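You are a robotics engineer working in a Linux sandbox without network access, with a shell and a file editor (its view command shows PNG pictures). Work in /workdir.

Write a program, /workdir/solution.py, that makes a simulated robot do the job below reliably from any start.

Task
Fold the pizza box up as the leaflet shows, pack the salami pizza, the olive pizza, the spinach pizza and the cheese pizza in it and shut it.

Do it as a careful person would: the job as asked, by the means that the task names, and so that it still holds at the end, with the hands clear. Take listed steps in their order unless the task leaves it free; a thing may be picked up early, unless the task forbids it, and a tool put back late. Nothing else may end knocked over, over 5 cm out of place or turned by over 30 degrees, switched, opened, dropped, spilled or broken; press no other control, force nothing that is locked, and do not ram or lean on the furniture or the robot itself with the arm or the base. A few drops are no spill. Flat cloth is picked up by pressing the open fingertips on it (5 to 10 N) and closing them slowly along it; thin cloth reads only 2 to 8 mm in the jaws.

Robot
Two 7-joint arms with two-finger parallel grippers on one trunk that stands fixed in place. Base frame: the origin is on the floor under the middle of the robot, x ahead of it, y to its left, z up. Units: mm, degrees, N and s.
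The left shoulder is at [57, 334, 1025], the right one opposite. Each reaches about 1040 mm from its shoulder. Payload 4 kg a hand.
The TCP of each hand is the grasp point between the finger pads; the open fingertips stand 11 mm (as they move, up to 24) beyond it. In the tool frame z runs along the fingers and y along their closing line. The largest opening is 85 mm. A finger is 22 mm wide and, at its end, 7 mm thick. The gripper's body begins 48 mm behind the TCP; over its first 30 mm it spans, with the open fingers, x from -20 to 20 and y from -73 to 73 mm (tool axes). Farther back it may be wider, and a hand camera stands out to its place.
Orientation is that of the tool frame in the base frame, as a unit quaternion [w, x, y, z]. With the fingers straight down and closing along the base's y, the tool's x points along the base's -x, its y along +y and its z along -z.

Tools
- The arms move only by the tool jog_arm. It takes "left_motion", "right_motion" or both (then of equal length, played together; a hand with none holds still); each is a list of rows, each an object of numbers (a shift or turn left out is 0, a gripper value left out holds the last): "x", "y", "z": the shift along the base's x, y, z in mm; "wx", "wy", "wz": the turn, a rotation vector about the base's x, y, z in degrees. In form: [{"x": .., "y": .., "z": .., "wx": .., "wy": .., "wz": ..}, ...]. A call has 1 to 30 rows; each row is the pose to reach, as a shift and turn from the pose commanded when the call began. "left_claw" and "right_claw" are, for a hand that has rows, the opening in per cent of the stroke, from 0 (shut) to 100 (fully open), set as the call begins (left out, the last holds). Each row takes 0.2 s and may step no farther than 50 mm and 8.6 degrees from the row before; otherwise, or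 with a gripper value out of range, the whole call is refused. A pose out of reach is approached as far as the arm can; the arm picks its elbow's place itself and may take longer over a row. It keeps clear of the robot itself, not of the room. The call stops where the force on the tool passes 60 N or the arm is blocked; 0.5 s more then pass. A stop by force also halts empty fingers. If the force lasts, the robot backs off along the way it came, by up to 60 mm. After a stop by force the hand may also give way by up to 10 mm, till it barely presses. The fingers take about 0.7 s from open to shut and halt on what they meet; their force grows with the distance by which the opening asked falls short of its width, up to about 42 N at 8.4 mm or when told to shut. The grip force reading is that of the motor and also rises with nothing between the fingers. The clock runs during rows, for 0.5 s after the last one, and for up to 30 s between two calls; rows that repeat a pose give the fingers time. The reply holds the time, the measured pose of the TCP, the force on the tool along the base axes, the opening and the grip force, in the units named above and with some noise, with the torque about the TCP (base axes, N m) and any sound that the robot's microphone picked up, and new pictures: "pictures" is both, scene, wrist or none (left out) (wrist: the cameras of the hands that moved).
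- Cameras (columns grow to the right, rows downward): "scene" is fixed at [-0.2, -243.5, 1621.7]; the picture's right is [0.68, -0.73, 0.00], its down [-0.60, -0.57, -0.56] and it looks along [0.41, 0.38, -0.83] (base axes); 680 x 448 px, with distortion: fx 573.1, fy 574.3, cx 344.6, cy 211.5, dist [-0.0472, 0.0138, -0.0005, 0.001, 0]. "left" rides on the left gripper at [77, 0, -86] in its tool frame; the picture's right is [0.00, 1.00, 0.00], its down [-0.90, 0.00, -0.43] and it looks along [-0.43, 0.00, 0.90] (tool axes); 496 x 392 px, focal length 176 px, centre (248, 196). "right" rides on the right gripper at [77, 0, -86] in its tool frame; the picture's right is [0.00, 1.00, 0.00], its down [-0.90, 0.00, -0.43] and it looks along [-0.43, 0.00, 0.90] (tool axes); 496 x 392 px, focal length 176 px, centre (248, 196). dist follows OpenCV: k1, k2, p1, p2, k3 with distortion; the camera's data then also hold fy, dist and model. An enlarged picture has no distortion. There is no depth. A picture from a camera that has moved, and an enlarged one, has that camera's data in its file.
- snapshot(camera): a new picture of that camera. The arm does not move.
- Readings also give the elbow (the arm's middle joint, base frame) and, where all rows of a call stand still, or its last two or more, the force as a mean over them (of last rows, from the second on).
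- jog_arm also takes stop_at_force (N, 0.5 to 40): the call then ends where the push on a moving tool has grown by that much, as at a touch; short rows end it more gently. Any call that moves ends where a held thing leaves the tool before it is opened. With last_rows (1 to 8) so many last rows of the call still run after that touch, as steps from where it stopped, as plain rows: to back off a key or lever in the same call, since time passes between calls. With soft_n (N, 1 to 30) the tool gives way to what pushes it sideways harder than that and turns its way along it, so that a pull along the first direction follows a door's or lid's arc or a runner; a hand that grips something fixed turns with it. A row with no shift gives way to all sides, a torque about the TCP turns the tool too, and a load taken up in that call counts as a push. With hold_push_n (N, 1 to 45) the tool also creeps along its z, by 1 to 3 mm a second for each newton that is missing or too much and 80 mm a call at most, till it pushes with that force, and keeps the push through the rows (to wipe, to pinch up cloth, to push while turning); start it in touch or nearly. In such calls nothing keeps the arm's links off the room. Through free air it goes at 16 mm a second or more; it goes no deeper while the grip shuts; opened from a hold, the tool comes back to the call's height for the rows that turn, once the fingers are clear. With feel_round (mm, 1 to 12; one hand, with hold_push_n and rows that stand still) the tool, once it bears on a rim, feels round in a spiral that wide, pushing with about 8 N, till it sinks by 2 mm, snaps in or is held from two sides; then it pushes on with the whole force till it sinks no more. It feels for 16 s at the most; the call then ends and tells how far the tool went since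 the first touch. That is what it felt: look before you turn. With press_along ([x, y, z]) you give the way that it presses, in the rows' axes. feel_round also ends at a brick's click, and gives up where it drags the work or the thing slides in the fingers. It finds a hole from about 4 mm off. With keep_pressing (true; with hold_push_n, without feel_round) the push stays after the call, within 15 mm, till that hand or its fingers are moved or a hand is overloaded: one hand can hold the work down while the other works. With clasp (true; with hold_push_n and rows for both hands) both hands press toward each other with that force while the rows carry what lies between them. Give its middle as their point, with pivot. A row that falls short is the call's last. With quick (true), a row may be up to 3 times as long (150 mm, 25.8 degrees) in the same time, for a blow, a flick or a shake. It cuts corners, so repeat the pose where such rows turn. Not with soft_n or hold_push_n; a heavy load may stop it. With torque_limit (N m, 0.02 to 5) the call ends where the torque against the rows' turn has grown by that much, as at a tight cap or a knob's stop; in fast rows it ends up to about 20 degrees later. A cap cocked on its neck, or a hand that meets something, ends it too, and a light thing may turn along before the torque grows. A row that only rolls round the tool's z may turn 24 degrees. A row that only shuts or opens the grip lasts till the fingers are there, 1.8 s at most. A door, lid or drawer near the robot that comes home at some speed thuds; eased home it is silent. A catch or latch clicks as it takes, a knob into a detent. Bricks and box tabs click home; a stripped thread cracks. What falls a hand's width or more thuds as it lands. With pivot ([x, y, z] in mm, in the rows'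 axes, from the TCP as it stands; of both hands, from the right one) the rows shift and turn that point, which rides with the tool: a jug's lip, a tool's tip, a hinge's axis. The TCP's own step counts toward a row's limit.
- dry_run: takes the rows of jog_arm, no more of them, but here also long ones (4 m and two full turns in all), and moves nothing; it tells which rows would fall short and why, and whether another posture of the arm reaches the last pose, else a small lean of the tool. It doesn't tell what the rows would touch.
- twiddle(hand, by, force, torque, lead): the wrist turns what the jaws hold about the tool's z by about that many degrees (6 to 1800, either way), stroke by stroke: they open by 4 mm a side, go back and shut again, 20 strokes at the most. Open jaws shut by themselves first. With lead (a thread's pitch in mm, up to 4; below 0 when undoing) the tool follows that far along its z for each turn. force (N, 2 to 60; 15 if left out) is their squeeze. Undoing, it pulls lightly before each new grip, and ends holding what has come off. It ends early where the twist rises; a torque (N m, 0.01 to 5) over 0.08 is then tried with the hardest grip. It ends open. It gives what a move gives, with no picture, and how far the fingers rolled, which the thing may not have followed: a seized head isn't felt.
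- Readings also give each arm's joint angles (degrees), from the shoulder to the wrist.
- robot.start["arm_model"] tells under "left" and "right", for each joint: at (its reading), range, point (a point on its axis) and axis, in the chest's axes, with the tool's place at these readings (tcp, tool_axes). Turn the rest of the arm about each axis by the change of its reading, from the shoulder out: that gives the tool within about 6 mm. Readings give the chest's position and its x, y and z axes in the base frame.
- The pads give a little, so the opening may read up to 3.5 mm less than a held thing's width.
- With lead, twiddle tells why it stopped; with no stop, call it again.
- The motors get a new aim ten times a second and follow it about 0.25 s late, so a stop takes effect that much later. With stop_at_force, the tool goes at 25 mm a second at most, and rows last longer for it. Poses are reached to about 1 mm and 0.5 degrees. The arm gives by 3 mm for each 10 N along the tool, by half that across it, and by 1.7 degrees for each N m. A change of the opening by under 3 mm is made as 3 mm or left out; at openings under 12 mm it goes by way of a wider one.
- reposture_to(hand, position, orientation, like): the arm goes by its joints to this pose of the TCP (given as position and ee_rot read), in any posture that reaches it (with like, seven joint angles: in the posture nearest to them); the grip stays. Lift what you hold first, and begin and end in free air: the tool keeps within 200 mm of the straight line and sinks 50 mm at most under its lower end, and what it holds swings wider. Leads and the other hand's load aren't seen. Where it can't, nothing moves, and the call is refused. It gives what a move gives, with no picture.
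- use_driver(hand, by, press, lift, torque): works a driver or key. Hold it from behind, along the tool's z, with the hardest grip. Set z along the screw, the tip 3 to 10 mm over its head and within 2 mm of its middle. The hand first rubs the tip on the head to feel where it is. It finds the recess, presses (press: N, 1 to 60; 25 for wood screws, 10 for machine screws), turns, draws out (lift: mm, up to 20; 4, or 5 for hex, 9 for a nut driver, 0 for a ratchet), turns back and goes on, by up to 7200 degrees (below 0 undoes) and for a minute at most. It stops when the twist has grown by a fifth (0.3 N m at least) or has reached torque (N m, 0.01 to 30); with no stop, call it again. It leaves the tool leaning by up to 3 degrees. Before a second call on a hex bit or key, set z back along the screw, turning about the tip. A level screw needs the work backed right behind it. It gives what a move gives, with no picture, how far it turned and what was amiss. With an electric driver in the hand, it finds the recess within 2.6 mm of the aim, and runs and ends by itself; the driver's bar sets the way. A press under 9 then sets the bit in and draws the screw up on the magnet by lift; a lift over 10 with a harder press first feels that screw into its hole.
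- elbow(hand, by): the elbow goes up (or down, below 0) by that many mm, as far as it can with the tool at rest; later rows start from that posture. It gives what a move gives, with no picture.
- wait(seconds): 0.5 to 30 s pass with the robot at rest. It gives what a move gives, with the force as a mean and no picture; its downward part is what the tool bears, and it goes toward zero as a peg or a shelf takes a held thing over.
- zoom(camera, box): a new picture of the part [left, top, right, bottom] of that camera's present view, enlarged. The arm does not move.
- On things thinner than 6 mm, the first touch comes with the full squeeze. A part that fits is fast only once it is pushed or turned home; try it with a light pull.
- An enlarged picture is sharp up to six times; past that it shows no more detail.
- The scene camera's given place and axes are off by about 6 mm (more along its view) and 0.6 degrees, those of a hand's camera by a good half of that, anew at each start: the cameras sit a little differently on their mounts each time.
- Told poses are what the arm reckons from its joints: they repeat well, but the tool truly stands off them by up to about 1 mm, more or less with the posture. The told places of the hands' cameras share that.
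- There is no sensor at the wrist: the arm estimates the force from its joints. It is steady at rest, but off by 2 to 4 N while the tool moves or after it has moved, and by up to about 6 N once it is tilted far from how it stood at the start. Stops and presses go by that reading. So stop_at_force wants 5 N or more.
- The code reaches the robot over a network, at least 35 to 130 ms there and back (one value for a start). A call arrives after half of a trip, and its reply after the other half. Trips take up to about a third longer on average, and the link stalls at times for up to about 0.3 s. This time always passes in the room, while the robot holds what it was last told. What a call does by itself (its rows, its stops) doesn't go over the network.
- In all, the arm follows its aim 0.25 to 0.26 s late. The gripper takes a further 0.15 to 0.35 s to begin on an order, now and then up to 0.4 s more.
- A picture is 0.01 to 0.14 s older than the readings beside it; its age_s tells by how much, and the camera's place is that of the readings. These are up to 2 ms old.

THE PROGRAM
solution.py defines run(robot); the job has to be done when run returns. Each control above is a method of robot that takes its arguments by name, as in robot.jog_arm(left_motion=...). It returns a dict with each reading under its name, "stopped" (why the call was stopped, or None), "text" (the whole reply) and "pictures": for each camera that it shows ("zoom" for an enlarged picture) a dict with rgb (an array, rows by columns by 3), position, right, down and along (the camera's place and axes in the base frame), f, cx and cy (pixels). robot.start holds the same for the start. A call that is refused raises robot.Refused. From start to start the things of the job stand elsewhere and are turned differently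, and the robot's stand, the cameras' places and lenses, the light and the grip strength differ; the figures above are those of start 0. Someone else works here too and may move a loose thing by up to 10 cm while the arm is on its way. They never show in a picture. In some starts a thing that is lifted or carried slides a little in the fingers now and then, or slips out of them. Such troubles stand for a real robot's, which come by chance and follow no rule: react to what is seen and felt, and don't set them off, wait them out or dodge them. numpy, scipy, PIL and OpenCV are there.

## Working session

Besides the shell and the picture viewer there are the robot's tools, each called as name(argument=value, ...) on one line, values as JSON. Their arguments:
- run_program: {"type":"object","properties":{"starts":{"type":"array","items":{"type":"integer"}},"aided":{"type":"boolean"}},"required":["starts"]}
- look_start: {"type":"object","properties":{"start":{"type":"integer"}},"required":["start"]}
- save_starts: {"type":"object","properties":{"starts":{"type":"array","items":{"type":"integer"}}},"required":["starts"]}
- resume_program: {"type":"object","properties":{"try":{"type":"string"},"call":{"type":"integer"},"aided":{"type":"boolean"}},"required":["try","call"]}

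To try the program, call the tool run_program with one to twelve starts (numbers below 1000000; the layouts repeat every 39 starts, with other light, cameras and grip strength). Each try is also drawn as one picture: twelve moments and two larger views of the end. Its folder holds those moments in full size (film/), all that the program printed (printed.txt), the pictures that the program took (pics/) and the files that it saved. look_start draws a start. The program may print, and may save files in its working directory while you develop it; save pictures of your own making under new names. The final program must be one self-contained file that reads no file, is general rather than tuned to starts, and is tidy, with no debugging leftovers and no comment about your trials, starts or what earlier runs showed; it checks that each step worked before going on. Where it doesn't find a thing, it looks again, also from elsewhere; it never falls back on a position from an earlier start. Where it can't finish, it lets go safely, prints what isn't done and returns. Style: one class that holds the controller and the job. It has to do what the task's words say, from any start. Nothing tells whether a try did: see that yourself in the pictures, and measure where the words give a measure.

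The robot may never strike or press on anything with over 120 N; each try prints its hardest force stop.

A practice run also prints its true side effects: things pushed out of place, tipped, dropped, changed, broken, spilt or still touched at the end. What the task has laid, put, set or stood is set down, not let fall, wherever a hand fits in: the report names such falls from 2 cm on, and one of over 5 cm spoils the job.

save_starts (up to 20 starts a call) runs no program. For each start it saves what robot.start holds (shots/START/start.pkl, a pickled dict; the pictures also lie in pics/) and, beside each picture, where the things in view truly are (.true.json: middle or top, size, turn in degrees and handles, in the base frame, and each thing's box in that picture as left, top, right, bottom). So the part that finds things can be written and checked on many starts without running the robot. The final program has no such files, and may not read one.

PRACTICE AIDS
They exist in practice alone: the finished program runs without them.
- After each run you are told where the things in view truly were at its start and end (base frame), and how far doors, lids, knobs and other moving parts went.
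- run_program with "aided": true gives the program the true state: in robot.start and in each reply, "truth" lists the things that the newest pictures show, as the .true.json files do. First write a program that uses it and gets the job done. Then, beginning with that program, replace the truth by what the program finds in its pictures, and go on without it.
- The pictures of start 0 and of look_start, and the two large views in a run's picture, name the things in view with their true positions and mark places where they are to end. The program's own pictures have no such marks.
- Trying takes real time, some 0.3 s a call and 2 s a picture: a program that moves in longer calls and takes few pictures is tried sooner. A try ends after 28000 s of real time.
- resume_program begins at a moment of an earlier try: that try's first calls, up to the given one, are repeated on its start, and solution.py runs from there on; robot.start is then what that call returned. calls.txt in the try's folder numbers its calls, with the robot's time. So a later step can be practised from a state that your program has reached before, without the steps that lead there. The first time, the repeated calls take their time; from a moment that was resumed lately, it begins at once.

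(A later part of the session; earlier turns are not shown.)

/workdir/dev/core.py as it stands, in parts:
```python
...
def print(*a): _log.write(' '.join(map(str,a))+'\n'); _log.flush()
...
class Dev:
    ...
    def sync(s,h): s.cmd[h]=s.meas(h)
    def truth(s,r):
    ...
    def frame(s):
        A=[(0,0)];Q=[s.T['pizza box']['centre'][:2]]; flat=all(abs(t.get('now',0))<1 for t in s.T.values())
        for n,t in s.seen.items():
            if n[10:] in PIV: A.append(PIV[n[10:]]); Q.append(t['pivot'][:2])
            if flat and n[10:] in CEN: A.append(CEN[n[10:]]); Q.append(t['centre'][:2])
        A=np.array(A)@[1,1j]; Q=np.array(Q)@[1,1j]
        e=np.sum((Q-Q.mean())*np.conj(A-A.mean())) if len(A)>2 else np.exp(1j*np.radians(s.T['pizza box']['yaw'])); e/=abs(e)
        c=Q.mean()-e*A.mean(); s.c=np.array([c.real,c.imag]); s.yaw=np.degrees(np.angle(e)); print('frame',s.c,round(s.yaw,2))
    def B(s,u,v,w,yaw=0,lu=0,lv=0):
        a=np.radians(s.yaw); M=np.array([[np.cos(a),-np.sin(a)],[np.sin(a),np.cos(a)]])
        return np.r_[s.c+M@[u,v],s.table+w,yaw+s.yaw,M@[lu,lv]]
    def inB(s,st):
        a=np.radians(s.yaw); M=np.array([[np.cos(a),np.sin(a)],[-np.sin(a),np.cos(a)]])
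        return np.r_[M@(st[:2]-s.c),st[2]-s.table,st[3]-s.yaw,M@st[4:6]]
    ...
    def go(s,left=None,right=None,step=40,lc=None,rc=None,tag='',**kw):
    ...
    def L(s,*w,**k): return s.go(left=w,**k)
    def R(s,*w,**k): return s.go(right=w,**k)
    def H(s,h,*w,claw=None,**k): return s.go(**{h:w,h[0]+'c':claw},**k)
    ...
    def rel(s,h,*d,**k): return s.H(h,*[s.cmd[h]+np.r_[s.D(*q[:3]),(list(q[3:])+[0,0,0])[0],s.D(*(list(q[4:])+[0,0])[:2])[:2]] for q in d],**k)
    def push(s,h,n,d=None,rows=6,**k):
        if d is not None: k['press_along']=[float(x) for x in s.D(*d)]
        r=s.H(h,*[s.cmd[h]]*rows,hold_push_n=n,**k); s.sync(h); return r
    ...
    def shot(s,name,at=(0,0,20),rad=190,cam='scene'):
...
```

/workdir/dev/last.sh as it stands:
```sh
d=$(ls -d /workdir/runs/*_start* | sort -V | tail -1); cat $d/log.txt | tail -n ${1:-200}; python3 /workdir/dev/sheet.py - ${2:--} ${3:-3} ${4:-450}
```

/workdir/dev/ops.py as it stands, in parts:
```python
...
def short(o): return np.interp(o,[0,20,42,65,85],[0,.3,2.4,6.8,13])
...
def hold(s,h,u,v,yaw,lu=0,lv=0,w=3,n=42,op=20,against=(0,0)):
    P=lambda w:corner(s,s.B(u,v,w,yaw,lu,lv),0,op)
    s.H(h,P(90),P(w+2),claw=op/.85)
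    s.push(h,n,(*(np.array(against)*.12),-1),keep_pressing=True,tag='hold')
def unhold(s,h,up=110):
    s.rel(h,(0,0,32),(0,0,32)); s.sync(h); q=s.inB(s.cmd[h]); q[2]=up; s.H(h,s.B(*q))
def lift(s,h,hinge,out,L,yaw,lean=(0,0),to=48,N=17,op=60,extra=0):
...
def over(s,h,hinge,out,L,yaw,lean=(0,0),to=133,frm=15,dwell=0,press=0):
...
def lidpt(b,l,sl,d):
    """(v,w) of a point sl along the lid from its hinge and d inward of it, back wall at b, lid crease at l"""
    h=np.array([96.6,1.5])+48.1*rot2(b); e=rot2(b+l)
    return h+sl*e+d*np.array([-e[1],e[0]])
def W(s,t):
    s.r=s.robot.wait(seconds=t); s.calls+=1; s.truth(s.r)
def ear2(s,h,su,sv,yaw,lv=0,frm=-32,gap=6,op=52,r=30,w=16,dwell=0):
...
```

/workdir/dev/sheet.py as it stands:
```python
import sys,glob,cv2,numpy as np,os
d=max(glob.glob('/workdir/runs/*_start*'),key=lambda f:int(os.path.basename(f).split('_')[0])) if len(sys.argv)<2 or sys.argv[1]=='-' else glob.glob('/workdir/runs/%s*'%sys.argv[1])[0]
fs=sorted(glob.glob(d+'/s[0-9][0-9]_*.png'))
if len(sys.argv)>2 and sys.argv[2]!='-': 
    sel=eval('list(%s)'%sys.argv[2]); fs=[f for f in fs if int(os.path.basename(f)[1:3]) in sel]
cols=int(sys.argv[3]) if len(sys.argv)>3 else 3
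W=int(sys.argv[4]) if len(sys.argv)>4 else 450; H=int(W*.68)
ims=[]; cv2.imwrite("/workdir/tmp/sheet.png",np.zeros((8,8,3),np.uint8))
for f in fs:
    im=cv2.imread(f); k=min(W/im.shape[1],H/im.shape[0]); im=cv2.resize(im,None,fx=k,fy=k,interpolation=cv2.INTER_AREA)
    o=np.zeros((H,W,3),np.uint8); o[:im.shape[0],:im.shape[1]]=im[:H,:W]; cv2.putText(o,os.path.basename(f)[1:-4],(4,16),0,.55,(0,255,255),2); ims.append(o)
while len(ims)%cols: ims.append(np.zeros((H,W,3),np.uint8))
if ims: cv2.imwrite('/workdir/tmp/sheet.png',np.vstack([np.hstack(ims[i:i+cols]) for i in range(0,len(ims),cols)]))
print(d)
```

resume_program(try="032_start18", call=157, aided=true)

```text
start 18: the program ran to its end; ended at 383 s after 38 calls; force stops 2, the hardest at 80 N; side effects: pizza box roll is still touched; pizza box lid is still touched; picture: runs/033_start18/film.png
truly, at the start (base frame, mm): pizza box middle [409.0, 117.0, 741.0], turned 10.0 degrees; salami pizza middle [366.0, -270.0, 760.0], turned -94.0 degrees; pizza box inside top [408.0, 119.0, 743.0], turned 10.0 degrees; olive pizza middle [367.0, -186.0, 760.0], turned -92.0 degrees; spinach pizza middle [480.0, -272.0, 760.0], turned -90.0 degrees; cheese pizza middle [481.0, -188.0, 760.0], turned -88.0 degrees; pizza box front wall middle [430.0, -2.0, 741.0], turned to -0.0 degrees (shut 90.0, open 0.0); pizza box wall top middle [435.0, -29.0, 741.0], turned to -0.0 degrees (shut 90.0, open 0.0); pizza box right front ear middle [544.0, 17.0, 741.0], turned to -0.0 degrees (shut 90.0, open 0.0); serving board middle [423.0, -229.0, 745.0], turned -91.0 degrees; pizza box right side middle [523.0, 138.0, 741.0], turned to 0.0 degrees (shut 90.0, open 0.0); pizza box inner wall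 middle [440.0, -55.0, 741.0], turned to 0.0 degrees (shut 90.0, open 0.0); green shaker lid middle [670.0, -200.0, 820.0], turned -90.0 degrees; pizza box left front ear middle [317.0, -24.0, 741.0], turned to -0.0 degrees (shut 90.0, open 0.0); pizza box left side middle [295.0, 96.0, 741.0], turned to 0.0 degrees (shut 90.0, open 0.0); leaflet middle [717.0, 64.0, 873.0], turned -86.0 degrees
truly, at the end (base frame, mm): pizza box middle [430.0, 123.0, 741.0], turned 11.0 degrees; olive pizza middle [367.0, -186.0, 760.0], turned -92.0 degrees; cheese pizza middle [481.0, -188.0, 760.0], turned -88.0 degrees; pizza box wall top middle [448.0, 31.0, 789.0], turned to 94.4 degrees (shut 90.0, open 0.0); pizza box lid flap middle [442.0, 60.0, 863.0], turned to 102.7 degrees (shut 90.0, open 0.0); pizza box front wall middle [449.0, 28.0, 766.0], turned to 89.5 degrees (shut 90.0, open 0.0); pizza box inner wall middle [447.0, 35.0, 765.0], turned to 84.8 degrees (shut 90.0, open 0.0); pizza box lid middle [425.0, 143.0, 836.0], turned to 63.3 degrees (shut 90.0, open 0.0); pizza box left lid wing middle [342.0, 114.0, 821.0], turned to 88.6 degrees (shut 90.0, open 0.0); pizza box left side middle [340.0, 105.0, 766.0], turned to 89.8 degrees (shut 90.0, open 0.0); pizza box right lid wing middle [512.0, 148.0, 821.0], turned to 93.6 degrees (shut 90.0, open 0.0); pizza box right side middle [519.0, 141.0, 766.0], turned to 89.8 degrees (shut 90.0, open 0.0); pizza box left back ear middle [348.0, 201.0, 766.0], turned to 91.9 degrees (shut 90.0, open 0.0); pizza box back wall middle [410.0, 219.0, 766.0], turned to 86.3 degrees (shut 90.0, open 0.0); pizza box right back ear middle [474.0, 227.0, 766.0], turned to 90.9 degrees (shut 90.0, open 0.0); serving board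 middle [423.0, -229.0, 745.0], turned -91.0 degrees
truly, parts that move: pizza box front wall turns from 90 (shut) to 0 (open) degrees: -0 at the start, -0 to 90.6 on the way, 89.5 at the end; pizza box wall top turns from 90 (shut) to 0 (open) degrees: -0 at the start, -0 to 94.9 on the way, 94.4 at the end; pizza box right front ear turns from 90 (shut) to 0 (open) degrees: -0 at the start, -0 to -0 on the way, -0 at the end; pizza box right side turns from 90 (shut) to 0 (open) degrees: 0 at the start, 0 to 89.8 on the way, 89.8 at the end; pizza box inner wall turns from 90 (shut) to 0 (open) degrees: 0 at the start, 0 to 86.6 on the way, 84.8 at the end; pizza box left front ear turns from 90 (shut) to 0 (open) degrees: -0 at the start, -0 to 89.6 on the way, 89.6 at the end; pizza box left side turns from 90 (shut) to 0 (open) degrees: 0 at the start, 0 to 89.8 on the way, 89.8 at the end; pizza box lid flap turns from 90 (shut) to 0 (open) degrees: 102.6 at the start, 102.6 to 110.9 on the way, 102.7 at the end
```

```bash
cd /workdir && sh dev/last.sh 100 - 3 520 | cut -c1-170
```

```text
      T: box [426.0, 126.0, 741.0] yaw 11.0 tilt 0 Rlid_wing=90.4 inner_wall=86.6 Lside=89.5 Rside=89.5 wall_top=92.6 front_wall=89.4 lid_flap=102.6 lid=-1.1 Lback_ear=92
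      T: Llid_wing=88.7
frame [425.8 126.4] 11.52
#1 345s  R [ -2.7   6.6  15.2 -90.8   0.1  29.4] F[ 1.5  4.2 -3.7] o18.4 g0 
      T: box [425.0, 125.0, 741.0] yaw 11.0 tilt 0 lid=-1.2 back_wall=13.7
#2 346s  R [ -3.2   6.7 100.3 -90.8   0.1  29.2] F[ 3.6  5.6 -3.5] o18.4 g0 
#3 348s  R [-20.5 -86.6  58.7 -89.6  -0.2  30.2] F[ 1.   4.7 -4. ] o0.0 g33 
#4 349s hold R [-20.5 -84.7  55.1 -89.4  -0.   30.1] F[-3.5 -4.4 28.8] o0.0 g35 
      T: wall_top=92.5 front_wall=90.6 Lside=89.6 Rside=89.6
frame [425.2 125.2] 11.37
#5 351s  L [ -0.3 350.4  30.1 270.1  -0.   -0.2] F[-1.2  0.8 -1.3] o0.0 g37 
      T: box [424.0, 127.0, 741.0] yaw 12.0 tilt 0 Rlid_wing=93.6 Llid_wing=88.6 back_wall=14.0
#6 352s up L [ -0.7 319.2  76.4 270.1   0.2  -0.1] F[0.9 2.9 0.6] o0.0 g35 
      T: lid=1.7 back_wall=23.5
#7 354s up L [ -0.5 273.  141.9 270.1   0.2  -0.1] F[1.1 2.3 0.5] o0.0 g35 
      T: lid=7.2 back_wall=39.4
#8 355s up L [ -0.7 188.3 196.3 270.1   0.1  -0.1] F[0.5 1.5 0.6] o0.0 g36 
      T: lid=11.6 back_wall=61.1
#9 357s up L [ -0.5 100.2 210.8 270.1   0.1  -0.1] F[0.7 1.7 0.5] o0.0 g36 
      T: lid=11.3 back_wall=84.1
#10 shot 1 c
      T: box [425.0, 127.0, 741.0] yaw 12.0 tilt 0 wall_top=92.6 lid=9.7 back_wall=85.2
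#12 369s l15 L [ -0.2  68.2 204.5 270.1   0.1  -0.1] F[-0.2  2.5  0.2] o0.0 g35 
      T: lid=14.6 back_wall=90.6
      T: lid=14.7
#14 370s l30 L [  0.3  29.1 188.9 270.1   0.1  -0.1] F[ 1.3  1.6 -0.9] o0.0 g36 
      T: lid=29.8
#16 371s l45 L [ -0.4  -4.9 163.4 270.1   0.1  -0.1] F[0.9 0.2 1.7] o0.0 g35 
      T: lid=44.8
#18 shot 2 c
      T: lid=44.7
#19 372s l55 L [  0.2 -22.1 142.6 270.1   0.1  -0.1] F[0.1 1.5 1.2] o0.0 g35 
      T: lid=54.5
#21 374s l65 L [ -0.3 -36.8 118.2 270.1   0.1  -0.1] F[ 0.1  0.7 -0.2] o0.0 g35 
      T: lid=64.6 back_wall=90.5
      T: lid=64.5
#23 375s l72 L [  1.2 -44.7 106.4 270.1   0.2  -1.3] F[-0.7  3.9 12.7] o0.0 g35 
      T: lid_flap=106.4 wall_top=92.9 inner_wall=86.5 lid=69.5 Lside=89.7 Rside=89.7 back_wall=90.6
#25 376s l78 L [  3.9 -51.4 105.3 269.8   0.3  -3.3] F[-2.3 11.  36.6] o0.0 g37 
      T: box [425.0, 127.0, 742.0] yaw 12.0 tilt 0 lid_flap=108.1 wall_top=94.9 front_wall=89.6 inner_wall=84.7 lid=70.5 Lside=89.8 Rside=89.8
#27 shot 3 c
      T: inner_wall=84.6 Lfront_ear=89.6
#28 377s l84 L [  7.4 -56.  105.7 269.7   0.3  -5.7] F[-1.6  2.4  5.1] o0.0 g35 stops so far: 1, the hardest at 67 N | stopped in row 2 (left hand): the force on the tool
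      T: box [426.0, 126.0, 742.0] yaw 12.0 tilt 0 lid_flap=109.2 front_wall=89.4 lid=70.6 back_wall=90.5
      T: lid_flap=109.0
#30 378s l90 L [ 13.3 -61.5 105.8 269.7   0.9  -5.8] F[1.  2.9 4.2] o0.0 g36 stops so far: 2, the hardest at 80 N | stopped in row 3 (left hand): the force on the tool pa
      T: box [428.0, 124.0, 743.0] yaw 11.0 tilt 1 lid_flap=109.9 wall_top=94.4 inner_wall=84.8 lid=71.0 back_wall=90.3 Rback_ear=90.9 Lback_ear=91.9
      T: lid_flap=109.7 back_wall=90.4
#32 380s press L [ 15.7 -63.8 105.1 269.8   1.3  -6.6] F[ 0.5  3.7 20. ] o0.0 g35 stops so far: 2, the hardest at 80 N
      T: box [428.0, 124.0, 744.0] yaw 11.0 tilt 2 lid_flap=110.9 lid=71.2 back_wall=90.5
#33 shot 4 d
#34 381s  L [ 13.6 -61.3 106.1 269.8   1.1  -5.6] F[1.8 1.7 4.8] o0.0 g36 stops so far: 2, the hardest at 80 N
      T: box [428.0, 124.0, 742.0] yaw 11.0 tilt 0 lid_flap=109.7 lid=70.8
#35 382s  L [ 12.5 -60.9 143.2 269.7   1.4  -5. ] F[ 0.2 -0.4 -0.6] o0.0 g36 stops so far: 2, the hardest at 80 N
      T: box [430.0, 123.0, 741.0] yaw 11.0 tilt 0 lid_flap=102.7 front_wall=89.5 lid=63.3 back_wall=86.3
#36 shot 5 d
/workdir/runs/033_start18
```

View /workdir/tmp/sheet.png

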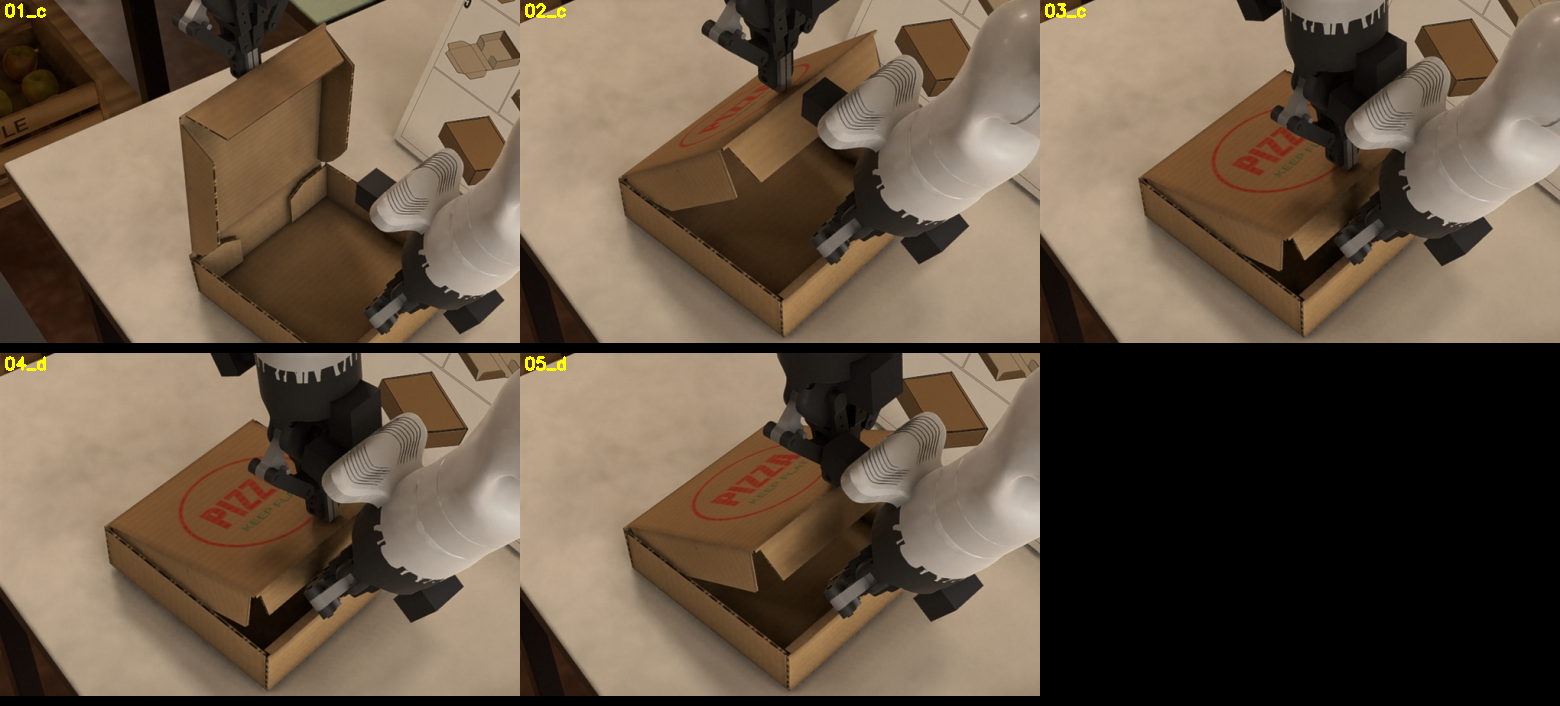

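```bash
cd /workdir && sed -n 174,181p runs/033_start18/calls.txt; cat > dev/e1.py <<'E'
def run(robot):
    s=Dev(robot,(270,-90)); s.frame(); B=s.B
    s.rel('right',(0,0,12),(0,-40,20)); s.sync('right'); s.R(B(0,-200,120,-90,0,30))
    s.shot('c',at=(0,0,60),rad=220); s.frame()
    def P(b,l=0):
        if l==0: e=lidpt(b,0,183.3,-1.5); return B(0,e[0]+11,e[1]-22,270)
        e=lidpt(b,l,160,-1.5); return B(0,e[0]+11,e[1],270)
    for l in (65,72,78,84,88): 
        s.L(P(90,l-3),P(90,l),step=25,tag='l%d'%l); s.truth(robot.snapshot(camera='scene')); s.calls+=1
        if l in (45,78): s.shot('c',at=(0,0,60),rad=220)
    s.push('left',10,(0,0,-1),tag='press'); s.shot('d',at=(0,0,60),rad=220)
    s.rel('left',(0,0,10),(0,0,10)); s.truth(robot.snapshot(camera='scene'))
    s.rel('left',(0,0,140),(0,0,140)); s.shot('d',at=(0,0,60),rad=220)
    W(s,20); s.shot('d',at=(0,0,60),rad=220)
E
cat dev/core.py dev/ops.py dev/e1.py > solution.py
```

```text
174 371.3 s jog_arm
175 371.4 s snapshot
176 371.5 s zoom
177 372.5 s jog_arm
178 372.6 s snapshot
179 373.6 s jog_arm
180 373.7 s snapshot
181 374.7 s jog_arm
```

resume_program(try="033_start18", call=177, aided=true)

```text
start 18: the program ran to its end; ended at 407 s after 23 calls; force stops 0; side effects: none; picture: runs/034_start18/film.png
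truly, at the start (base frame, mm): pizza box middle [409.0, 117.0, 741.0], turned 10.0 degrees; salami pizza middle [366.0, -270.0, 760.0], turned -94.0 degrees; pizza box inside top [408.0, 119.0, 743.0], turned 10.0 degrees; olive pizza middle [367.0, -186.0, 760.0], turned -92.0 degrees; spinach pizza middle [480.0, -272.0, 760.0], turned -90.0 degrees; cheese pizza middle [481.0, -188.0, 760.0], turned -88.0 degrees; pizza box front wall middle [430.0, -2.0, 741.0], turned to -0.0 degrees (shut 90.0, open 0.0); pizza box wall top middle [435.0, -29.0, 741.0], turned to -0.0 degrees (shut 90.0, open 0.0); pizza box right front ear middle [544.0, 17.0, 741.0], turned to -0.0 degrees (shut 90.0, open 0.0); serving board middle [423.0, -229.0, 745.0], turned -91.0 degrees; pizza box right side middle [523.0, 138.0, 741.0], turned to 0.0 degrees (shut 90.0, open 0.0); pizza box inner wall middle [440.0, -55.0, 741.0], turned to 0.0 degrees (shut 90.0, open 0.0); green shaker lid middle [670.0, -200.0, 820.0], turned -90.0 degrees; pizza box left front ear middle [317.0, -24.0, 741.0], turned to -0.0 degrees (shut 90.0, open 0.0); pizza box left side middle [295.0, 96.0, 741.0], turned to 0.0 degrees (shut 90.0, open 0.0); leaflet middle [717.0, 64.0, 873.0], turned -86.0 degrees
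truly, at the end (base frame, mm): pizza box middle [430.0, 89.0, 741.0], turned 12.0 degrees; salami pizza middle [366.0, -270.0, 760.0], turned -94.0 degrees; pizza box inside top [430.0, 91.0, 743.0], turned 12.0 degrees; olive pizza middle [367.0, -186.0, 760.0], turned -92.0 degrees; spinach pizza middle [480.0, -272.0, 760.0], turned -90.0 degrees; cheese pizza middle [481.0, -188.0, 760.0], turned -88.0 degrees; pizza box lid flap middle [415.0, 158.0, 949.0], turned to 102.3 degrees (shut 90.0, open 0.0); pizza box wall top middle [450.0, -2.0, 789.0], turned to 92.5 degrees (shut 90.0, open 0.0); pizza box front wall middle [451.0, -5.0, 766.0], turned to 89.4 degrees (shut 90.0, open 0.0); pizza box inner wall middle [449.0, 2.0, 766.0], turned to 86.6 degrees (shut 90.0, open 0.0); pizza box left front ear middle [389.0, -15.0, 766.0], turned to 89.6 degrees (shut 90.0, open 0.0); pizza box lid middle [407.0, 194.0, 868.0], turned to 51.9 degrees (shut 90.0, open 0.0); pizza box right lid wing middle [495.0, 194.0, 867.0], turned to 93.5 degrees (shut 90.0, open 0.0); pizza box left lid wing middle [326.0, 157.0, 867.0], turned to 88.6 degrees (shut 90.0, open 0.0); serving board middle [423.0, -229.0, 745.0], turned -91.0 degrees; pizza box right side middle [520.0, 109.0, 766.0], turned to 89.6 degrees (shut 90.0, open 0.0)
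truly, parts that move: pizza box front wall turns from 90 (shut) to 0 (open) degrees: -0 at the start, -0 to 90.6 on the way, 89.4 at the end; pizza box wall top turns from 90 (shut) to 0 (open) degrees: -0 at the start, -0 to 92.6 on the way, 92.5 at the end; pizza box right front ear turns from 90 (shut) to 0 (open) degrees: -0 at the start, -0 to -0 on the way, -0 at the end; pizza box right side turns from 90 (shut) to 0 (open) degrees: 0 at the start, 0 to 89.6 on the way, 89.6 at the end; pizza box inner wall turns from 90 (shut) to 0 (open) degrees: 0 at the start, 0 to 86.6 on the way, 86.6 at the end; pizza box left front ear turns from 90 (shut) to 0 (open) degrees: -0 at the start, -0 to 89.6 on the way, 89.6 at the end; pizza box left side turns from 90 (shut) to 0 (open) degrees: 0 at the start, 0 to 89.6 on the way, 89.6 at the end; pizza box right lid wing turns from 90 (shut) to 0 (open) degrees: 90.4 at the start, 90.4 to 93.6 on the way, 93.5 at the end
```

```bash
cd /workdir && sh dev/last.sh 100 - 3 520 | cut -c1-170
```

```text
      T: box [425.0, 127.0, 741.0] yaw 12.0 tilt 0 wall_top=92.6 lid_flap=102.6 front_wall=90.6 inner_wall=86.6 lid=54.5 Rlid_wing=93.6 Llid_wing=88.6 Lside=89.6 Rside=89
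      T: Rback_ear=91.0
frame [424.6 127. ] 12.15
#1 374s  R [ -20.7 -124.2   59.3  -90.2    0.2   30.2] F[ 3.5  5.9 -3.8] o0.0 g33 
      T: box [427.0, 108.0, 741.0] yaw 12.0 tilt 0 front_wall=89.4 lid=50.3 back_wall=90.5 Lback_ear=91.9
#2 375s  R [  -0.1 -199.8  120.3  -90.4    0.1   29.7] F[ 3.1  5.  -3.5] o0.0 g33 
      T: lid=50.2
#3 shot 1 c
      T: Lfront_ear=89.6
frame [427.4 107.8] 12.12
#4 376s l65 L [ -0.4 -37.4 118.6 269.8   0.1  -0.2] F[0.5 0.2 0.7] o0.0 g35 
      T: box [429.0, 91.0, 741.0] yaw 12.0 tilt 0 lid=61.5
#6 378s l72 L [ -0.3 -44.6 100.5 269.8  -0.   -0.2] F[0.9 1.1 1.4] o0.0 g35 
      T: box [429.0, 90.0, 741.0] yaw 12.0 tilt 0 lid=69.2
      T: lid=69.1
#8 379s l78 L [ -0.  -48.2  83.8 269.8  -0.   -0.2] F[-0.5  1.1  1.2] o0.0 g34 
      T: box [430.0, 90.0, 741.0] yaw 12.0 tilt 0 lid=75.9 lid_flap=102.5
      T: lid=75.8
#10 shot 2 c
#11 380s l84 L [ -1.1 -52.1  67.8 269.8   0.1  -0.2] F[0.9 0.5 0.4] o0.0 g37 
      T: box [430.0, 89.0, 741.0] yaw 12.0 tilt 0 lid=82.5 lid_flap=102.4
#13 382s l88 L [ -0.7 -52.9  56.9 269.8   0.1  -0.3] F[ 0.7 -0.7 -0.2] o0.0 g35 
      T: lid=86.9
#15 384s press L [ -0.7 -52.8  45.5 269.9   0.1  -0.1] F[-1.3  1.2 10.1] o0.0 g35 
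      T: lid=91.8 wall_top=92.5
#16 shot 3 d
#17 385s  L [ -0.7 -53.   50.8 269.8   0.1  -0.2] F[ 0.4  0.6 -0.2] o0.0 g35 
      T: lid=89.8
#18 386s  L [ -0.7 -52.6 190.6 270.2  -0.1  -0.1] F[ 1.1  0.4 -0.6] o0.0 g36 
      T: lid_flap=102.3 lid=51.9 Rlid_wing=93.5
#19 shot 4 d
#21 shot 5 d
/workdir/runs/034_start18
```

View /workdir/tmp/sheet.png

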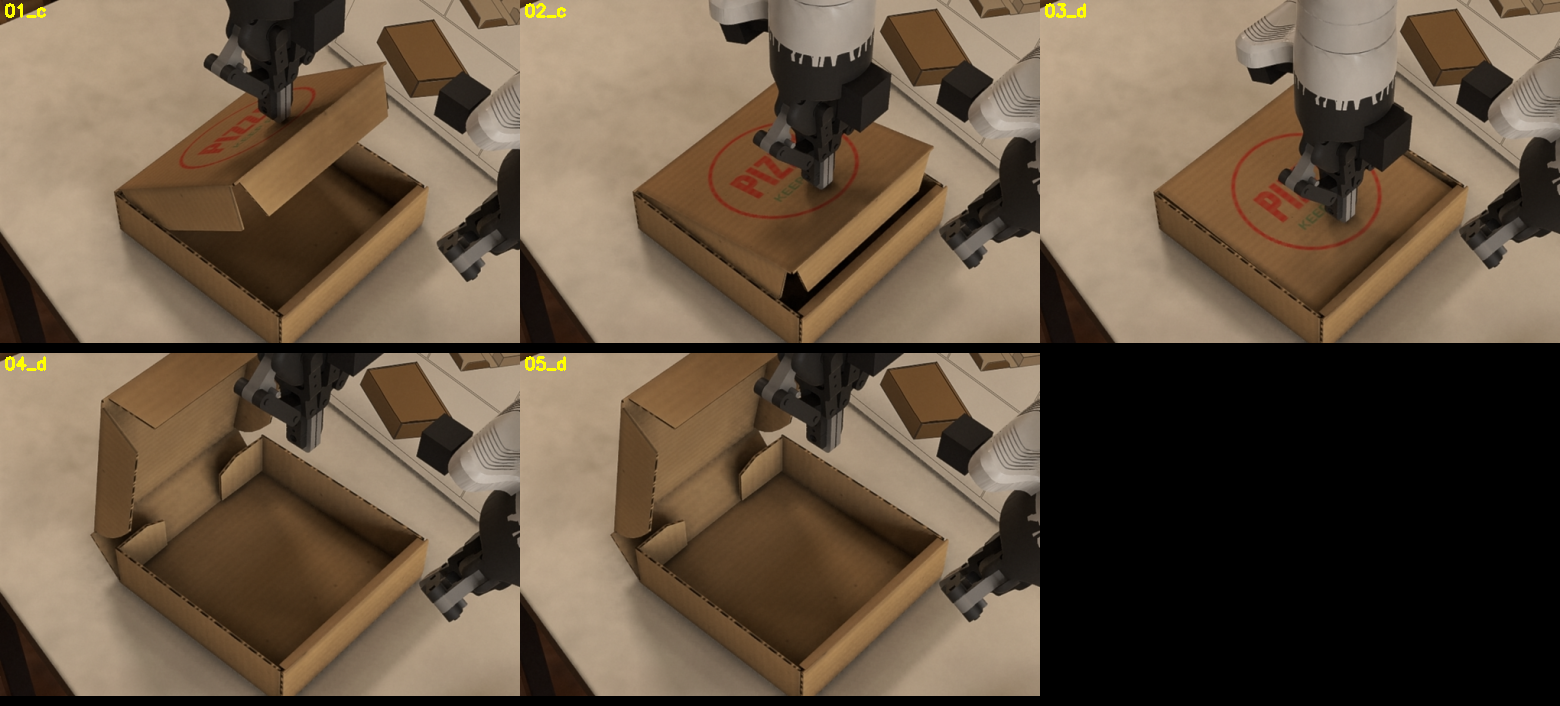

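```bash
cd /workdir
cat >> dev/ops.py <<'E'
def pizza(s,h,name,u,v,grip):
    t=s.T[name+' pizza']; c=t['centre']; yaw=(t['yaw']+90+90)%180-90
    P=lambda z:np.array([c[0],c[1],z,yaw,0,0.])
    z=750+6-short(51)
    s.H(h,P(860),P(z),claw=66/.85)
    s.H(h,*[P(z)]*4,claw=grip/.85,tag='grip')
    s.H(h,P(z+15),P(z+100),P(z+100),tag='up')
    Q=lambda w:s.B(u,v,w,-90)
    w=3+6-short(51)
    s.H(h,Q(w+110),Q(w+15),Q(w+.5),Q(w+.5),tag='down')
    s.H(h,*[Q(w+.5)]*3,claw=58/.85); s.H(h,Q(110),tag='left')
def swing(s):
    B=s.B
    def P(b,l=0,r=160):
        if l==0: e=lidpt(b,0,183.3,-1.5); return B(0,e[0]+11,e[1]-22,270)
        e=lidpt(b,l,r,-1.5); return B(0,e[0]+11,e[1],270)
    return P
def look(s): s.truth(s.robot.snapshot(camera='scene')); s.calls+=1
E
cat > dev/e1.py <<'E'
def run(robot):
    s=Dev(robot,(180,-90)); s.frame(); B=s.B
    over(s,'left',(0,328),(0,1),40,180,(0,0),to=118)
    unhold(s,'right'); s.frame()
    s.go(left=[B(0,290,120,270,0,-30)],right=[B(-110,200,120,-90,0,20)])
    hold(s,'left',0,280,270,0,-30)
    hg=lift(s,'right',(-87.4,215),(-1,0),39.8,-90,(0,20)); s.frame()
    over(s,'right',(-87.4,215),(-1,0),39.8,-90,(0,20),to=148,press=13,dwell=8)
    ear2(s,'right',-1,1,-90,10,frm=50,dwell=2)
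    ear2(s,'right',1,1,-90,10,frm=50,dwell=2)
    unhold(s,'left',150); s.frame()
    s.go(left=[B(84,300,120,270,0,-30)],right=[B(0,-40,120,-90,0,35)])
    hold(s,'right',0,-40,-90,0,35,n=25)
    s.frame()
    G=lambda b,d=16:B(85,*lidpt(b,0,125,d),270,0,b-35)
    s.L(G(0,70),G(0),lc=40)
    s.L(G(0),G(0),G(0),lc=0,tag='pinch')
    s.L(*[G(b) for b in (10,20,30,40,52)],step=20,tag='raise')
    s.L(*[G(b) for b in (45,35,25,15,15)],step=20,tag='back')
    s.L(G(15),G(15),G(15),lc=40); s.L(G(15,80))
    P=swing(s)
    s.L(B(0,370,150,270),B(0,355,30,270),lc=0)
    s.L(*[P(x) for x in range(15,100,6)],step=25,tag='up'); W(s,15); look(s)
    s.L(*[P(x) for x in range(90,39,-10)],B(0,330,260,270),step=25,tag='back'); look(s)
    unhold(s,'right',120); look(s); s.frame()
    s.R(B(0,-200,140,-45))
    for n,u,v,g in (('salami',36,39.5,50),('olive',-36,39.5,49),('spinach',36,-36.5,47.5),('cheese',-36,-36.5,45)):
        pizza(s,'right',n,u,v,g)
    s.R(B(0,-200,140,-45)); s.shot('packed',at=(0,0,60),rad=220)
    print([(n,s.inB(np.r_[t['centre'],t['yaw'],0,0])) for n,t in s.T.items() if n.endswith(' pizza')])
E
cat dev/core.py dev/ops.py dev/e1.py > solution.py
```

```text
(no output)
```

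resume_program(try="030_start18", call=110, aided=true)

```text
start 18: the program ran to its end; ended at 430 s after 77 calls; force stops 1, the hardest at 60 N; side effects: none; picture: runs/035_start18/film.png
truly, at the start (base frame, mm): pizza box middle [409.0, 117.0, 741.0], turned 10.0 degrees; salami pizza middle [366.0, -270.0, 760.0], turned -94.0 degrees; pizza box inside top [408.0, 119.0, 743.0], turned 10.0 degrees; olive pizza middle [367.0, -186.0, 760.0], turned -92.0 degrees; spinach pizza middle [480.0, -272.0, 760.0], turned -90.0 degrees; cheese pizza middle [481.0, -188.0, 760.0], turned -88.0 degrees; pizza box front wall middle [430.0, -2.0, 741.0], turned to -0.0 degrees (shut 90.0, open 0.0); pizza box wall top middle [435.0, -29.0, 741.0], turned to -0.0 degrees (shut 90.0, open 0.0); pizza box right front ear middle [544.0, 17.0, 741.0], turned to -0.0 degrees (shut 90.0, open 0.0); serving board middle [423.0, -229.0, 745.0], turned -91.0 degrees; pizza box right side middle [523.0, 138.0, 741.0], turned to 0.0 degrees (shut 90.0, open 0.0); pizza box inner wall middle [440.0, -55.0, 741.0], turned to 0.0 degrees (shut 90.0, open 0.0); green shaker lid middle [670.0, -200.0, 820.0], turned -90.0 degrees; pizza box left front ear middle [317.0, -24.0, 741.0], turned to -0.0 degrees (shut 90.0, open 0.0); pizza box left side middle [295.0, 96.0, 741.0], turned to 0.0 degrees (shut 90.0, open 0.0); leaflet middle [717.0, 64.0, 873.0], turned -86.0 degrees
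truly, at the end (base frame, mm): pizza box middle [427.0, 125.0, 741.0], turned 11.0 degrees; salami pizza middle [454.0, 173.0, 753.0], turned -169.0 degrees; pizza box inside top [427.0, 126.0, 743.0], turned 11.0 degrees; olive pizza middle [383.0, 158.0, 753.0], turned -169.0 degrees; spinach pizza middle [469.0, 98.0, 753.0], turned -169.0 degrees; cheese pizza middle [398.0, 83.0, 753.0], turned -169.0 degrees; pizza box lid flap middle [375.0, 390.0, 906.0], turned to 65.9 degrees (shut 90.0, open 0.0); pizza box wall top middle [445.0, 33.0, 789.0], turned to 92.5 degrees (shut 90.0, open 0.0); pizza box front wall middle [445.0, 30.0, 766.0], turned to 89.4 degrees (shut 90.0, open 0.0); pizza box inner wall middle [444.0, 37.0, 766.0], turned to 86.6 degrees (shut 90.0, open 0.0); pizza box left front ear middle [384.0, 21.0, 766.0], turned to 89.6 degrees (shut 90.0, open 0.0); pizza box right front ear middle [506.0, 45.0, 766.0], turned to 89.6 degrees (shut 90.0, open 0.0); serving board middle [423.0, -229.0, 745.0], turned -91.0 degrees; pizza box lid middle [387.0, 326.0, 830.0], turned to -0.4 degrees (shut 90.0, open 0.0); pizza box left lid wing middle [308.0, 301.0, 846.0], turned to 102.6 degrees (shut 90.0, open 0.0); pizza box right lid wing middle [474.0, 333.0, 846.0], turned to 90.6 degrees (shut 90.0, open 0.0)
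truly, parts that move: pizza box front wall turns from 90 (shut) to 0 (open) degrees: -0 at the start, -0 to 89.4 on the way, 89.4 at the end; pizza box wall top turns from 90 (shut) to 0 (open) degrees: -0 at the start, -0 to 92.6 on the way, 92.5 at the end; pizza box right front ear turns from 90 (shut) to 0 (open) degrees: -0 at the start, -0 to 89.6 on the way, 89.6 at the end; pizza box right side turns from 90 (shut) to 0 (open) degrees: 0 at the start, 0 to 89.8 on the way, 89.6 at the end; pizza box inner wall turns from 90 (shut) to 0 (open) degrees: 0 at the start, 0 to 86.6 on the way, 86.6 at the end; pizza box left front ear turns from 90 (shut) to 0 (open) degrees: -0 at the start, -0 to 89.6 on the way, 89.6 at the end; pizza box left side turns from 90 (shut) to 0 (open) degrees: 0 at the start, 0 to 89.7 on the way, 89.5 at the end; pizza box right back ear turns from 90 (shut) to 0 (open) degrees: 76.1 at the start, 76.1 to 170.6 on the way, 97.2 at the end
```

```bash
cd /workdir && sh dev/last.sh 200 - 1 700 | cut -c1-170; cat runs/035*/printed.txt | tail
```

```text
      T: box [420.0, 125.0, 742.0] yaw 10.0 tilt 0 lid_flap=49.1 lid=0.1 back_wall=-0.1 Rlid_wing=98.9 Rback_ear=76.1 Lback_ear=80.6 Llid_wing=0.2 Rside=89.7 Lside=89.7 i
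frame [420. 125.] 10.1
#1 257s  L [ -1.7 380.4  41.  179.4  -0.3  -1. ] F[ 0.7 -0.3  0.2] o0.0 g36 
      T: lid_flap=21.0
#2 261s over L [ -1.2 321.2  18.3 179.4  -0.2  -0.7] F[0.7 5.9 0.3] o0.0 g36 
      T: lid_flap=129.7
#3 262s off L [ -1.7 360.4  71.3 179.3  -0.3  -1. ] F[ 0.2 -0.6 -1.4] o0.0 g36 
      T: lid_flap=65.6
#4 263s  R [ -1.  197.4   7.7 -90.3   0.2  30.4] F[2.  3.9 3.8] o19.6 g0 
      T: box [419.0, 122.0, 742.0] yaw 10.0 tilt 0 lid=0.0 back_wall=-0.0
#5 264s  R [ -2.1 195.7  74.7 -90.3   0.2  30. ] F[ 4.3  3.2 -3. ] o19.6 g0 stopped in row 3 (right hand): the held thing left the tool; the commanded pose is now the mea
      T: box [419.0, 121.0, 742.0] yaw 10.0 tilt 0 wall_top=92.6
frame [419.1 121.5] 10.3
#6 268s  L [ -1.4 281.8 115.8 269.9   1.  -30.4] F[ 1.1 -0.6 -0.8] o0.0 g36 R [-110.9  200.4  119.   -90.    -0.    19.8] F[-0.1  3.8 -2. ] o19.6 g0 
#7 270s  L [ -1.4 262.    8.  269.7   1.  -30.6] F[ 4.1 -2.2  7.2] o19.9 g0 
#8 271s hold L [ -1.9 262.    7.6 269.8   1.  -30.9] F[-0.8 -0.1 43.9] o20.8 g3 
#9 273s  R [-103.4  226.8   80.2  -90.     5.6   20.1] F[-1.5  3.1 -1.8] o59.5 g0 
#10 274s  R [-103.5  227.5    4.7  -90.     5.5   20. ] F[ 2.3  4.5 -2.3] o59.5 g0 
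#11 277s table R [-103.5  227.     1.5  -90.     5.5   19.9] F[-0.2  2.4 -0.1] o59.5 g0 stopped in row 9 (right hand): touch
#12 279s edge R [-94.  228.6   0.1 -89.4   3.6  19.7] F[-15.   -0.8   7.5] o61.9 g11 
      T: Llid_wing=0.0
#13 282s lift R [-77.2 227.7  28.5 -89.4   3.9  19.7] F[-15.3  -2.8   5.9] o61.9 g9 
      T: box [426.0, 123.0, 742.0] yaw 11.0 tilt 0 Llid_wing=45.9
#14 283s off True d0=-2.9 R [-95.6 227.   26.7 -90.    5.5  20. ] F[ 0.9  3.6 -1.9] o59.5 g0 
      T: Llid_wing=19.8
frame [426.1 123.3] 10.93
#15 284s  R [-146.4  214.8   45.3  -90.    -0.1   19.9] F[ 1.   3.8 -2.3] o0.0 g36 
#16 288s over R [-72.9 216.3  20.6 -89.8  -0.7  19.9] F[-5.9  4.1  0.7] o0.0 g36 
      T: Llid_wing=138.5
#17 290s press R [-66.7 216.4   8.4 -89.9   0.   20.2] F[0.3 0.6 8.9] o0.0 g35 
      T: Llid_wing=172.0 Rlid_wing=98.8
      T: Rside=89.6 inner_wall=86.6
#19 300s off R [-129.   213.7   67.4  -90.1   -0.    20. ] F[ 0.1  5.  -1.4] o0.0 g36 
      T: Llid_wing=102.7
#20 301s  R [-108.2  115.6   63.4  -90.1    0.2    9.8] F[0.5 1.3 0.6] o52.4 g0 
#21 304s ear R [-91.   82.8   4.5 -90.1   0.1   9.8] F[-0.1  0.8 -2.5] o52.4 g0 
      T: Lback_ear=138.3
#22 306s pinch R [-89.8  83.1   8.4 -90.1  -0.    9.6] F[ 1.4  2.6 -1. ] o6.0 g1 
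      T: Lback_ear=172.0 Lside=89.5
#24 310s off R [-89.9  71.6  67.3 -90.1   0.    9.5] F[-1.2  2.6 -2.5] o18.0 g0 
      T: lid=0.7 Lback_ear=102.9 back_wall=-0.9
#25 312s  R [107.1 116.   62.9 -90.1  -0.    9.6] F[ 0.3  4.5 -1.9] o52.0 g0 
      T: Lback_ear=98.1 Rfront_ear=89.6
#26 315s ear R [ 89.   82.4   4.7 -90.1   0.    9.5] F[-0.4  3.1 -1.4] o52.0 g1 
      T: Rback_ear=134.7 lid=0.0 back_wall=-0.0
#27 317s pinch R [ 90.1  82.5   8.5 -90.3   0.5   9.7] F[ 2.   5.1 -2.4] o6.5 g2 
      T: Rback_ear=170.6 lid=0.3 Rside=89.8 back_wall=-0.4
#29 322s off R [ 88.6  72.2  67.5 -90.3  -0.2   9.8] F[-0.2  2.6 -1.8] o18.4 g0 
      T: lid=1.1 Rback_ear=98.6 Rside=89.6 back_wall=-1.4
#30 322s  L [ -5.9 262.1  23.5 269.2   1.  -30.4] F[ 1.4 -1.1 -1.5] o18.8 g0 stopped in row 2 (left hand): the held thing left the tool; the commanded pose is now the mea
      T: box [426.0, 124.0, 742.0] yaw 11.0 tilt 0 lid=0.9 Rback_ear=97.3 back_wall=-1.2
#31 324s  L [ -6.2 262.  150.1 269.2   1.  -30.3] F[ 2.  -1.2 -0.7] o18.8 g0 
frame [425.6 123.5] 11.1
#32 325s  L [ 84.1 300.6 119.5 270.2   0.  -30.1] F[ 2.3 -1.3 -0.6] o18.8 g0 R [ -1.8 -40.2 112.8 -90.2  -0.   34.7] F[-0.6  5.2 -3. ] o18.4 g0 
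      T: front_wall=89.4
#33 327s  R [ -1.3 -31.3   8.7 -90.1  -0.5  34.9] F[ 2.1  3.4 -0.4] o18.4 g0 stops so far: 1, the hardest at 60 N | stopped in row 4 (right hand): the force on the tool p
      T: box [426.0, 124.0, 741.0] yaw 11.0 tilt 0 Rback_ear=97.2
#34 329s hold R [ -0.7 -31.3   8.2 -89.9  -0.5  35.2] F[-3.6 -1.1 24.9] o19.6 g4 stops so far: 1, the hardest at 60 N
frame [425.9 123.7] 10.93
#35 330s  L [ 85.3 269.6  17.1 270.1  -0.1 -35.1] F[ 2.8 -0.1 -0.7] o34.0 g0 stops so far: 1, the hardest at 60 N
      T: lid=-0.8
#36 332s pinch L [ 85.3 270.   17.4 270.3   0.1 -35. ] F[5.2 0.3 0.1] o2.9 g40 stops so far: 1, the hardest at 60 N
      T: Rlid_wing=90.1 lid=-0.7
#37 335s raise L [ 84.1 193.2 147.1 270.2   0.   17.7] F[-1.6  4.  -1.1] o3.1 g39 stops so far: 1, the hardest at 60 N
      T: box [426.0, 125.0, 741.0] yaw 12.0 tilt 0 Rlid_wing=90.6 lid=3.3
#38 337s back L [ 86.6 260.4  63.7 270.    0.6 -19.8] F[2.4 1.6 0.5] o2.9 g39 stops so far: 1, the hardest at 60 N
      T: box [427.0, 125.0, 741.0] yaw 11.0 tilt 0 Rlid_wing=90.7 lid=-0.4
#39 339s  L [ 85.4 259.9  62.6 270.1   0.2 -20.3] F[ 1.3  0.5 -0.8] o34.0 g0 stops so far: 1, the hardest at 60 N
      T: Rlid_wing=90.6 lid=-0.9
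#40 340s  L [ 84.8 242.7 124.3 270.2   0.2 -19.9] F[ 1.9  0.5 -0.5] o34.0 g0 stops so far: 1, the hardest at 60 N
#41 342s  L [ -0.5 354.9  29.9 270.2   0.    0.2] F[ 0.4  0.3 -0.5] o0.0 g36 stops so far: 1, the hardest at 60 N
      T: Llid_wing=102.6
#42 346s up L [  0.2  73.3 208.5 270.2   0.1   0.1] F[ 1.   1.9 -0.1] o0.0 g35 stops so far: 1, the hardest at 60 N
      T: lid_flap=66.0 lid=12.1
      T: back_wall=90.8
#45 367s back L [  0.5 329.5 259.7 270.2   0.2  -0. ] F[ 0.5  0.6 -0.5] o0.0 g36 stops so far: 1, the hardest at 60 N
      T: wall_top=92.5 lid_flap=65.9 back_wall=39.6 lid=-0.3
#47 369s  R [ -1.3 -32.5  25.8 -90.   -0.7  34.9] F[ 4.   4.2 -0.7] o18.4 g0 stops so far: 1, the hardest at 60 N
      T: back_wall=39.5 lid=-0.4
#48 370s  R [ -1.4 -32.9 120.9 -90.1  -0.6  34.8] F[ 2.3  6.  -1.4] o18.4 g0 stops so far: 1, the hardest at 60 N
frame [426.8 124.6] 11.04
#50 372s  R [   0.1 -200.2  140.8  -44.9    0.1    0.2] F[-0.7  2.9 -2.1] o18.4 g0 stops so far: 1, the hardest at 60 N
#51 375s  R [-136.  -375.6   12.2  -15.1   -0.1    0.1] F[-0.3  2.4 -1.5] o66.5 g0 stops so far: 1, the hardest at 60 N
#52 377s grip R [-135.  -375.    11.7  -15.1    0.     0.1] F[ 0.3  2.5 -3.9] o50.9 g1 stops so far: 1, the hardest at 60 N
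#53 378s up R [-135.7 -375.3  112.4  -15.1    0.     0.1] F[-2.2  0.5 -2.4] o50.9 g1 stops so far: 1, the hardest at 60 N
#54 382s down R [ 35.9  39.    5.4 -90.2  -0.2   0. ] F[-0.2  1.6  0.7] o50.9 g0 stops so far: 1, the hardest at 60 N
#55 384s  R [ 35.9  39.    5.4 -90.2  -0.2   0. ] F[-0.3  1.3  0.5] o57.6 g0 stops so far: 1, the hardest at 60 N
#56 385s left R [ 35.4  40.6 111.1 -90.2   0.    0.2] F[-2.   2.3 -1.4] o57.6 g0 stops so far: 1, the hardest at 60 N
#57 388s  R [-119.3 -293.1   12.2  -13.    -0.1    0. ] F[-1.4  1.8 -1. ] o65.5 g0 stops so far: 1, the hardest at 60 N
#58 390s grip R [-118.2 -293.7   12.3  -13.    -0.1   -0.1] F[-1.7  2.7 -0.7] o49.2 g1 stops so far: 1, the hardest at 60 N
#59 392s up R [-118.  -293.1  112.3  -13.     0.     0. ] F[-0.7  2.  -2.5] o48.8 g1 stops so far: 1, the hardest at 60 N
#60 396s down R [-36.4  39.7   5.6 -89.9   0.1   0.2] F[-1.8  1.4 -3.1] o49.2 g1 stops so far: 1, the hardest at 60 N
#61 397s  R [-36.4  39.7   5.8 -89.9   0.1   0.2] F[-1.6  1.4 -2.7] o58.0 g0 stops so far: 1, the hardest at 60 N
#62 398s left R [-35.8  39.9 110.5 -89.9   0.3   0.2] F[ 0.9  2.5 -0.6] o58.0 g0 stops so far: 1, the hardest at 60 N
#63 402s  R [ -24.1 -399.1   12.2  -10.9   -0.1   -0.1] F[-2.9  1.8 -1. ] o66.0 g0 stops so far: 1, the hardest at 60 N
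#64 404s grip R [ -24.2 -398.8   12.9  -10.9   -0.1   -0.1] F[-2.2  1.8 -0.7] o47.2 g2 stops so far: 1, the hardest at 60 N
#65 405s up R [ -24.4 -399.5  112.4  -10.9   -0.1   -0.1] F[-0.6  1.7 -1.9] o47.2 g1 stops so far: 1, the hardest at 60 N
#66 409s down R [ 36.  -36.    5.5 -89.9   0.4   0. ] F[-1.5  2.9 -0.7] o47.2 g1 stops so far: 1, the hardest at 60 N
#67 411s  R [ 36.  -36.2   5.5 -89.9   0.    0.3] F[-1.2  1.1 -0.3] o58.0 g0 stops so far: 1, the hardest at 60 N
#68 412s left R [ 35.6 -36.3 109.  -89.9   0.    0.2] F[-1.3  2.8 -1.9] o58.0 g0 stops so far: 1, the hardest at 60 N
#69 417s  R [  -6.6 -317.7   12.1   -9.     0.     0.1] F[-1.   3.1 -1.4] o66.0 g0 stops so far: 1, the hardest at 60 N
#70 419s grip R [  -6.4 -317.5   13.    -9.     0.1    0.1] F[-1.7  2.4 -0.1] o43.9 g3 stops so far: 1, the hardest at 60 N
#71 420s up R [  -6.6 -316.4  112.6   -9.     0.1    0.1] F[-1.   1.9 -2.8] o43.9 g3 stops so far: 1, the hardest at 60 N
#72 424s down R [-36.  -36.9   6.3 -90.    0.1   0.1] F[-1.   3.1  0. ] o43.9 g3 stops so far: 1, the hardest at 60 N
#73 426s  R [-36.  -36.9   6.4 -90.    0.1   0.1] F[-1.1  2.9  0.6] o58.0 g0 stops so far: 1, the hardest at 60 N
#74 428s left R [-36.  -36.5 110.  -90.2   0.1   0.1] F[-0.5  3.3 -2.2] o57.6 g0 stops so far: 1, the hardest at 60 N
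#75 430s  R [  -0.7 -199.8  140.1  -44.8    0.2    0. ] F[-0.1  3.1 -0.5] o58.0 g0 stops so far: 1, the hardest at 60 N
#76 shot 1 packed
      T: Lfront_ear=89.6
[('salami pizza', array([  36. ,   42.3,   13. , -180. ,    0. ,    0. ])), ('olive pizza', array([ -36.6,   41.2,   13. , -180. ,    0. ,    0. ])), ('spinach pizza', ar
/workdir/runs/035_start18
```

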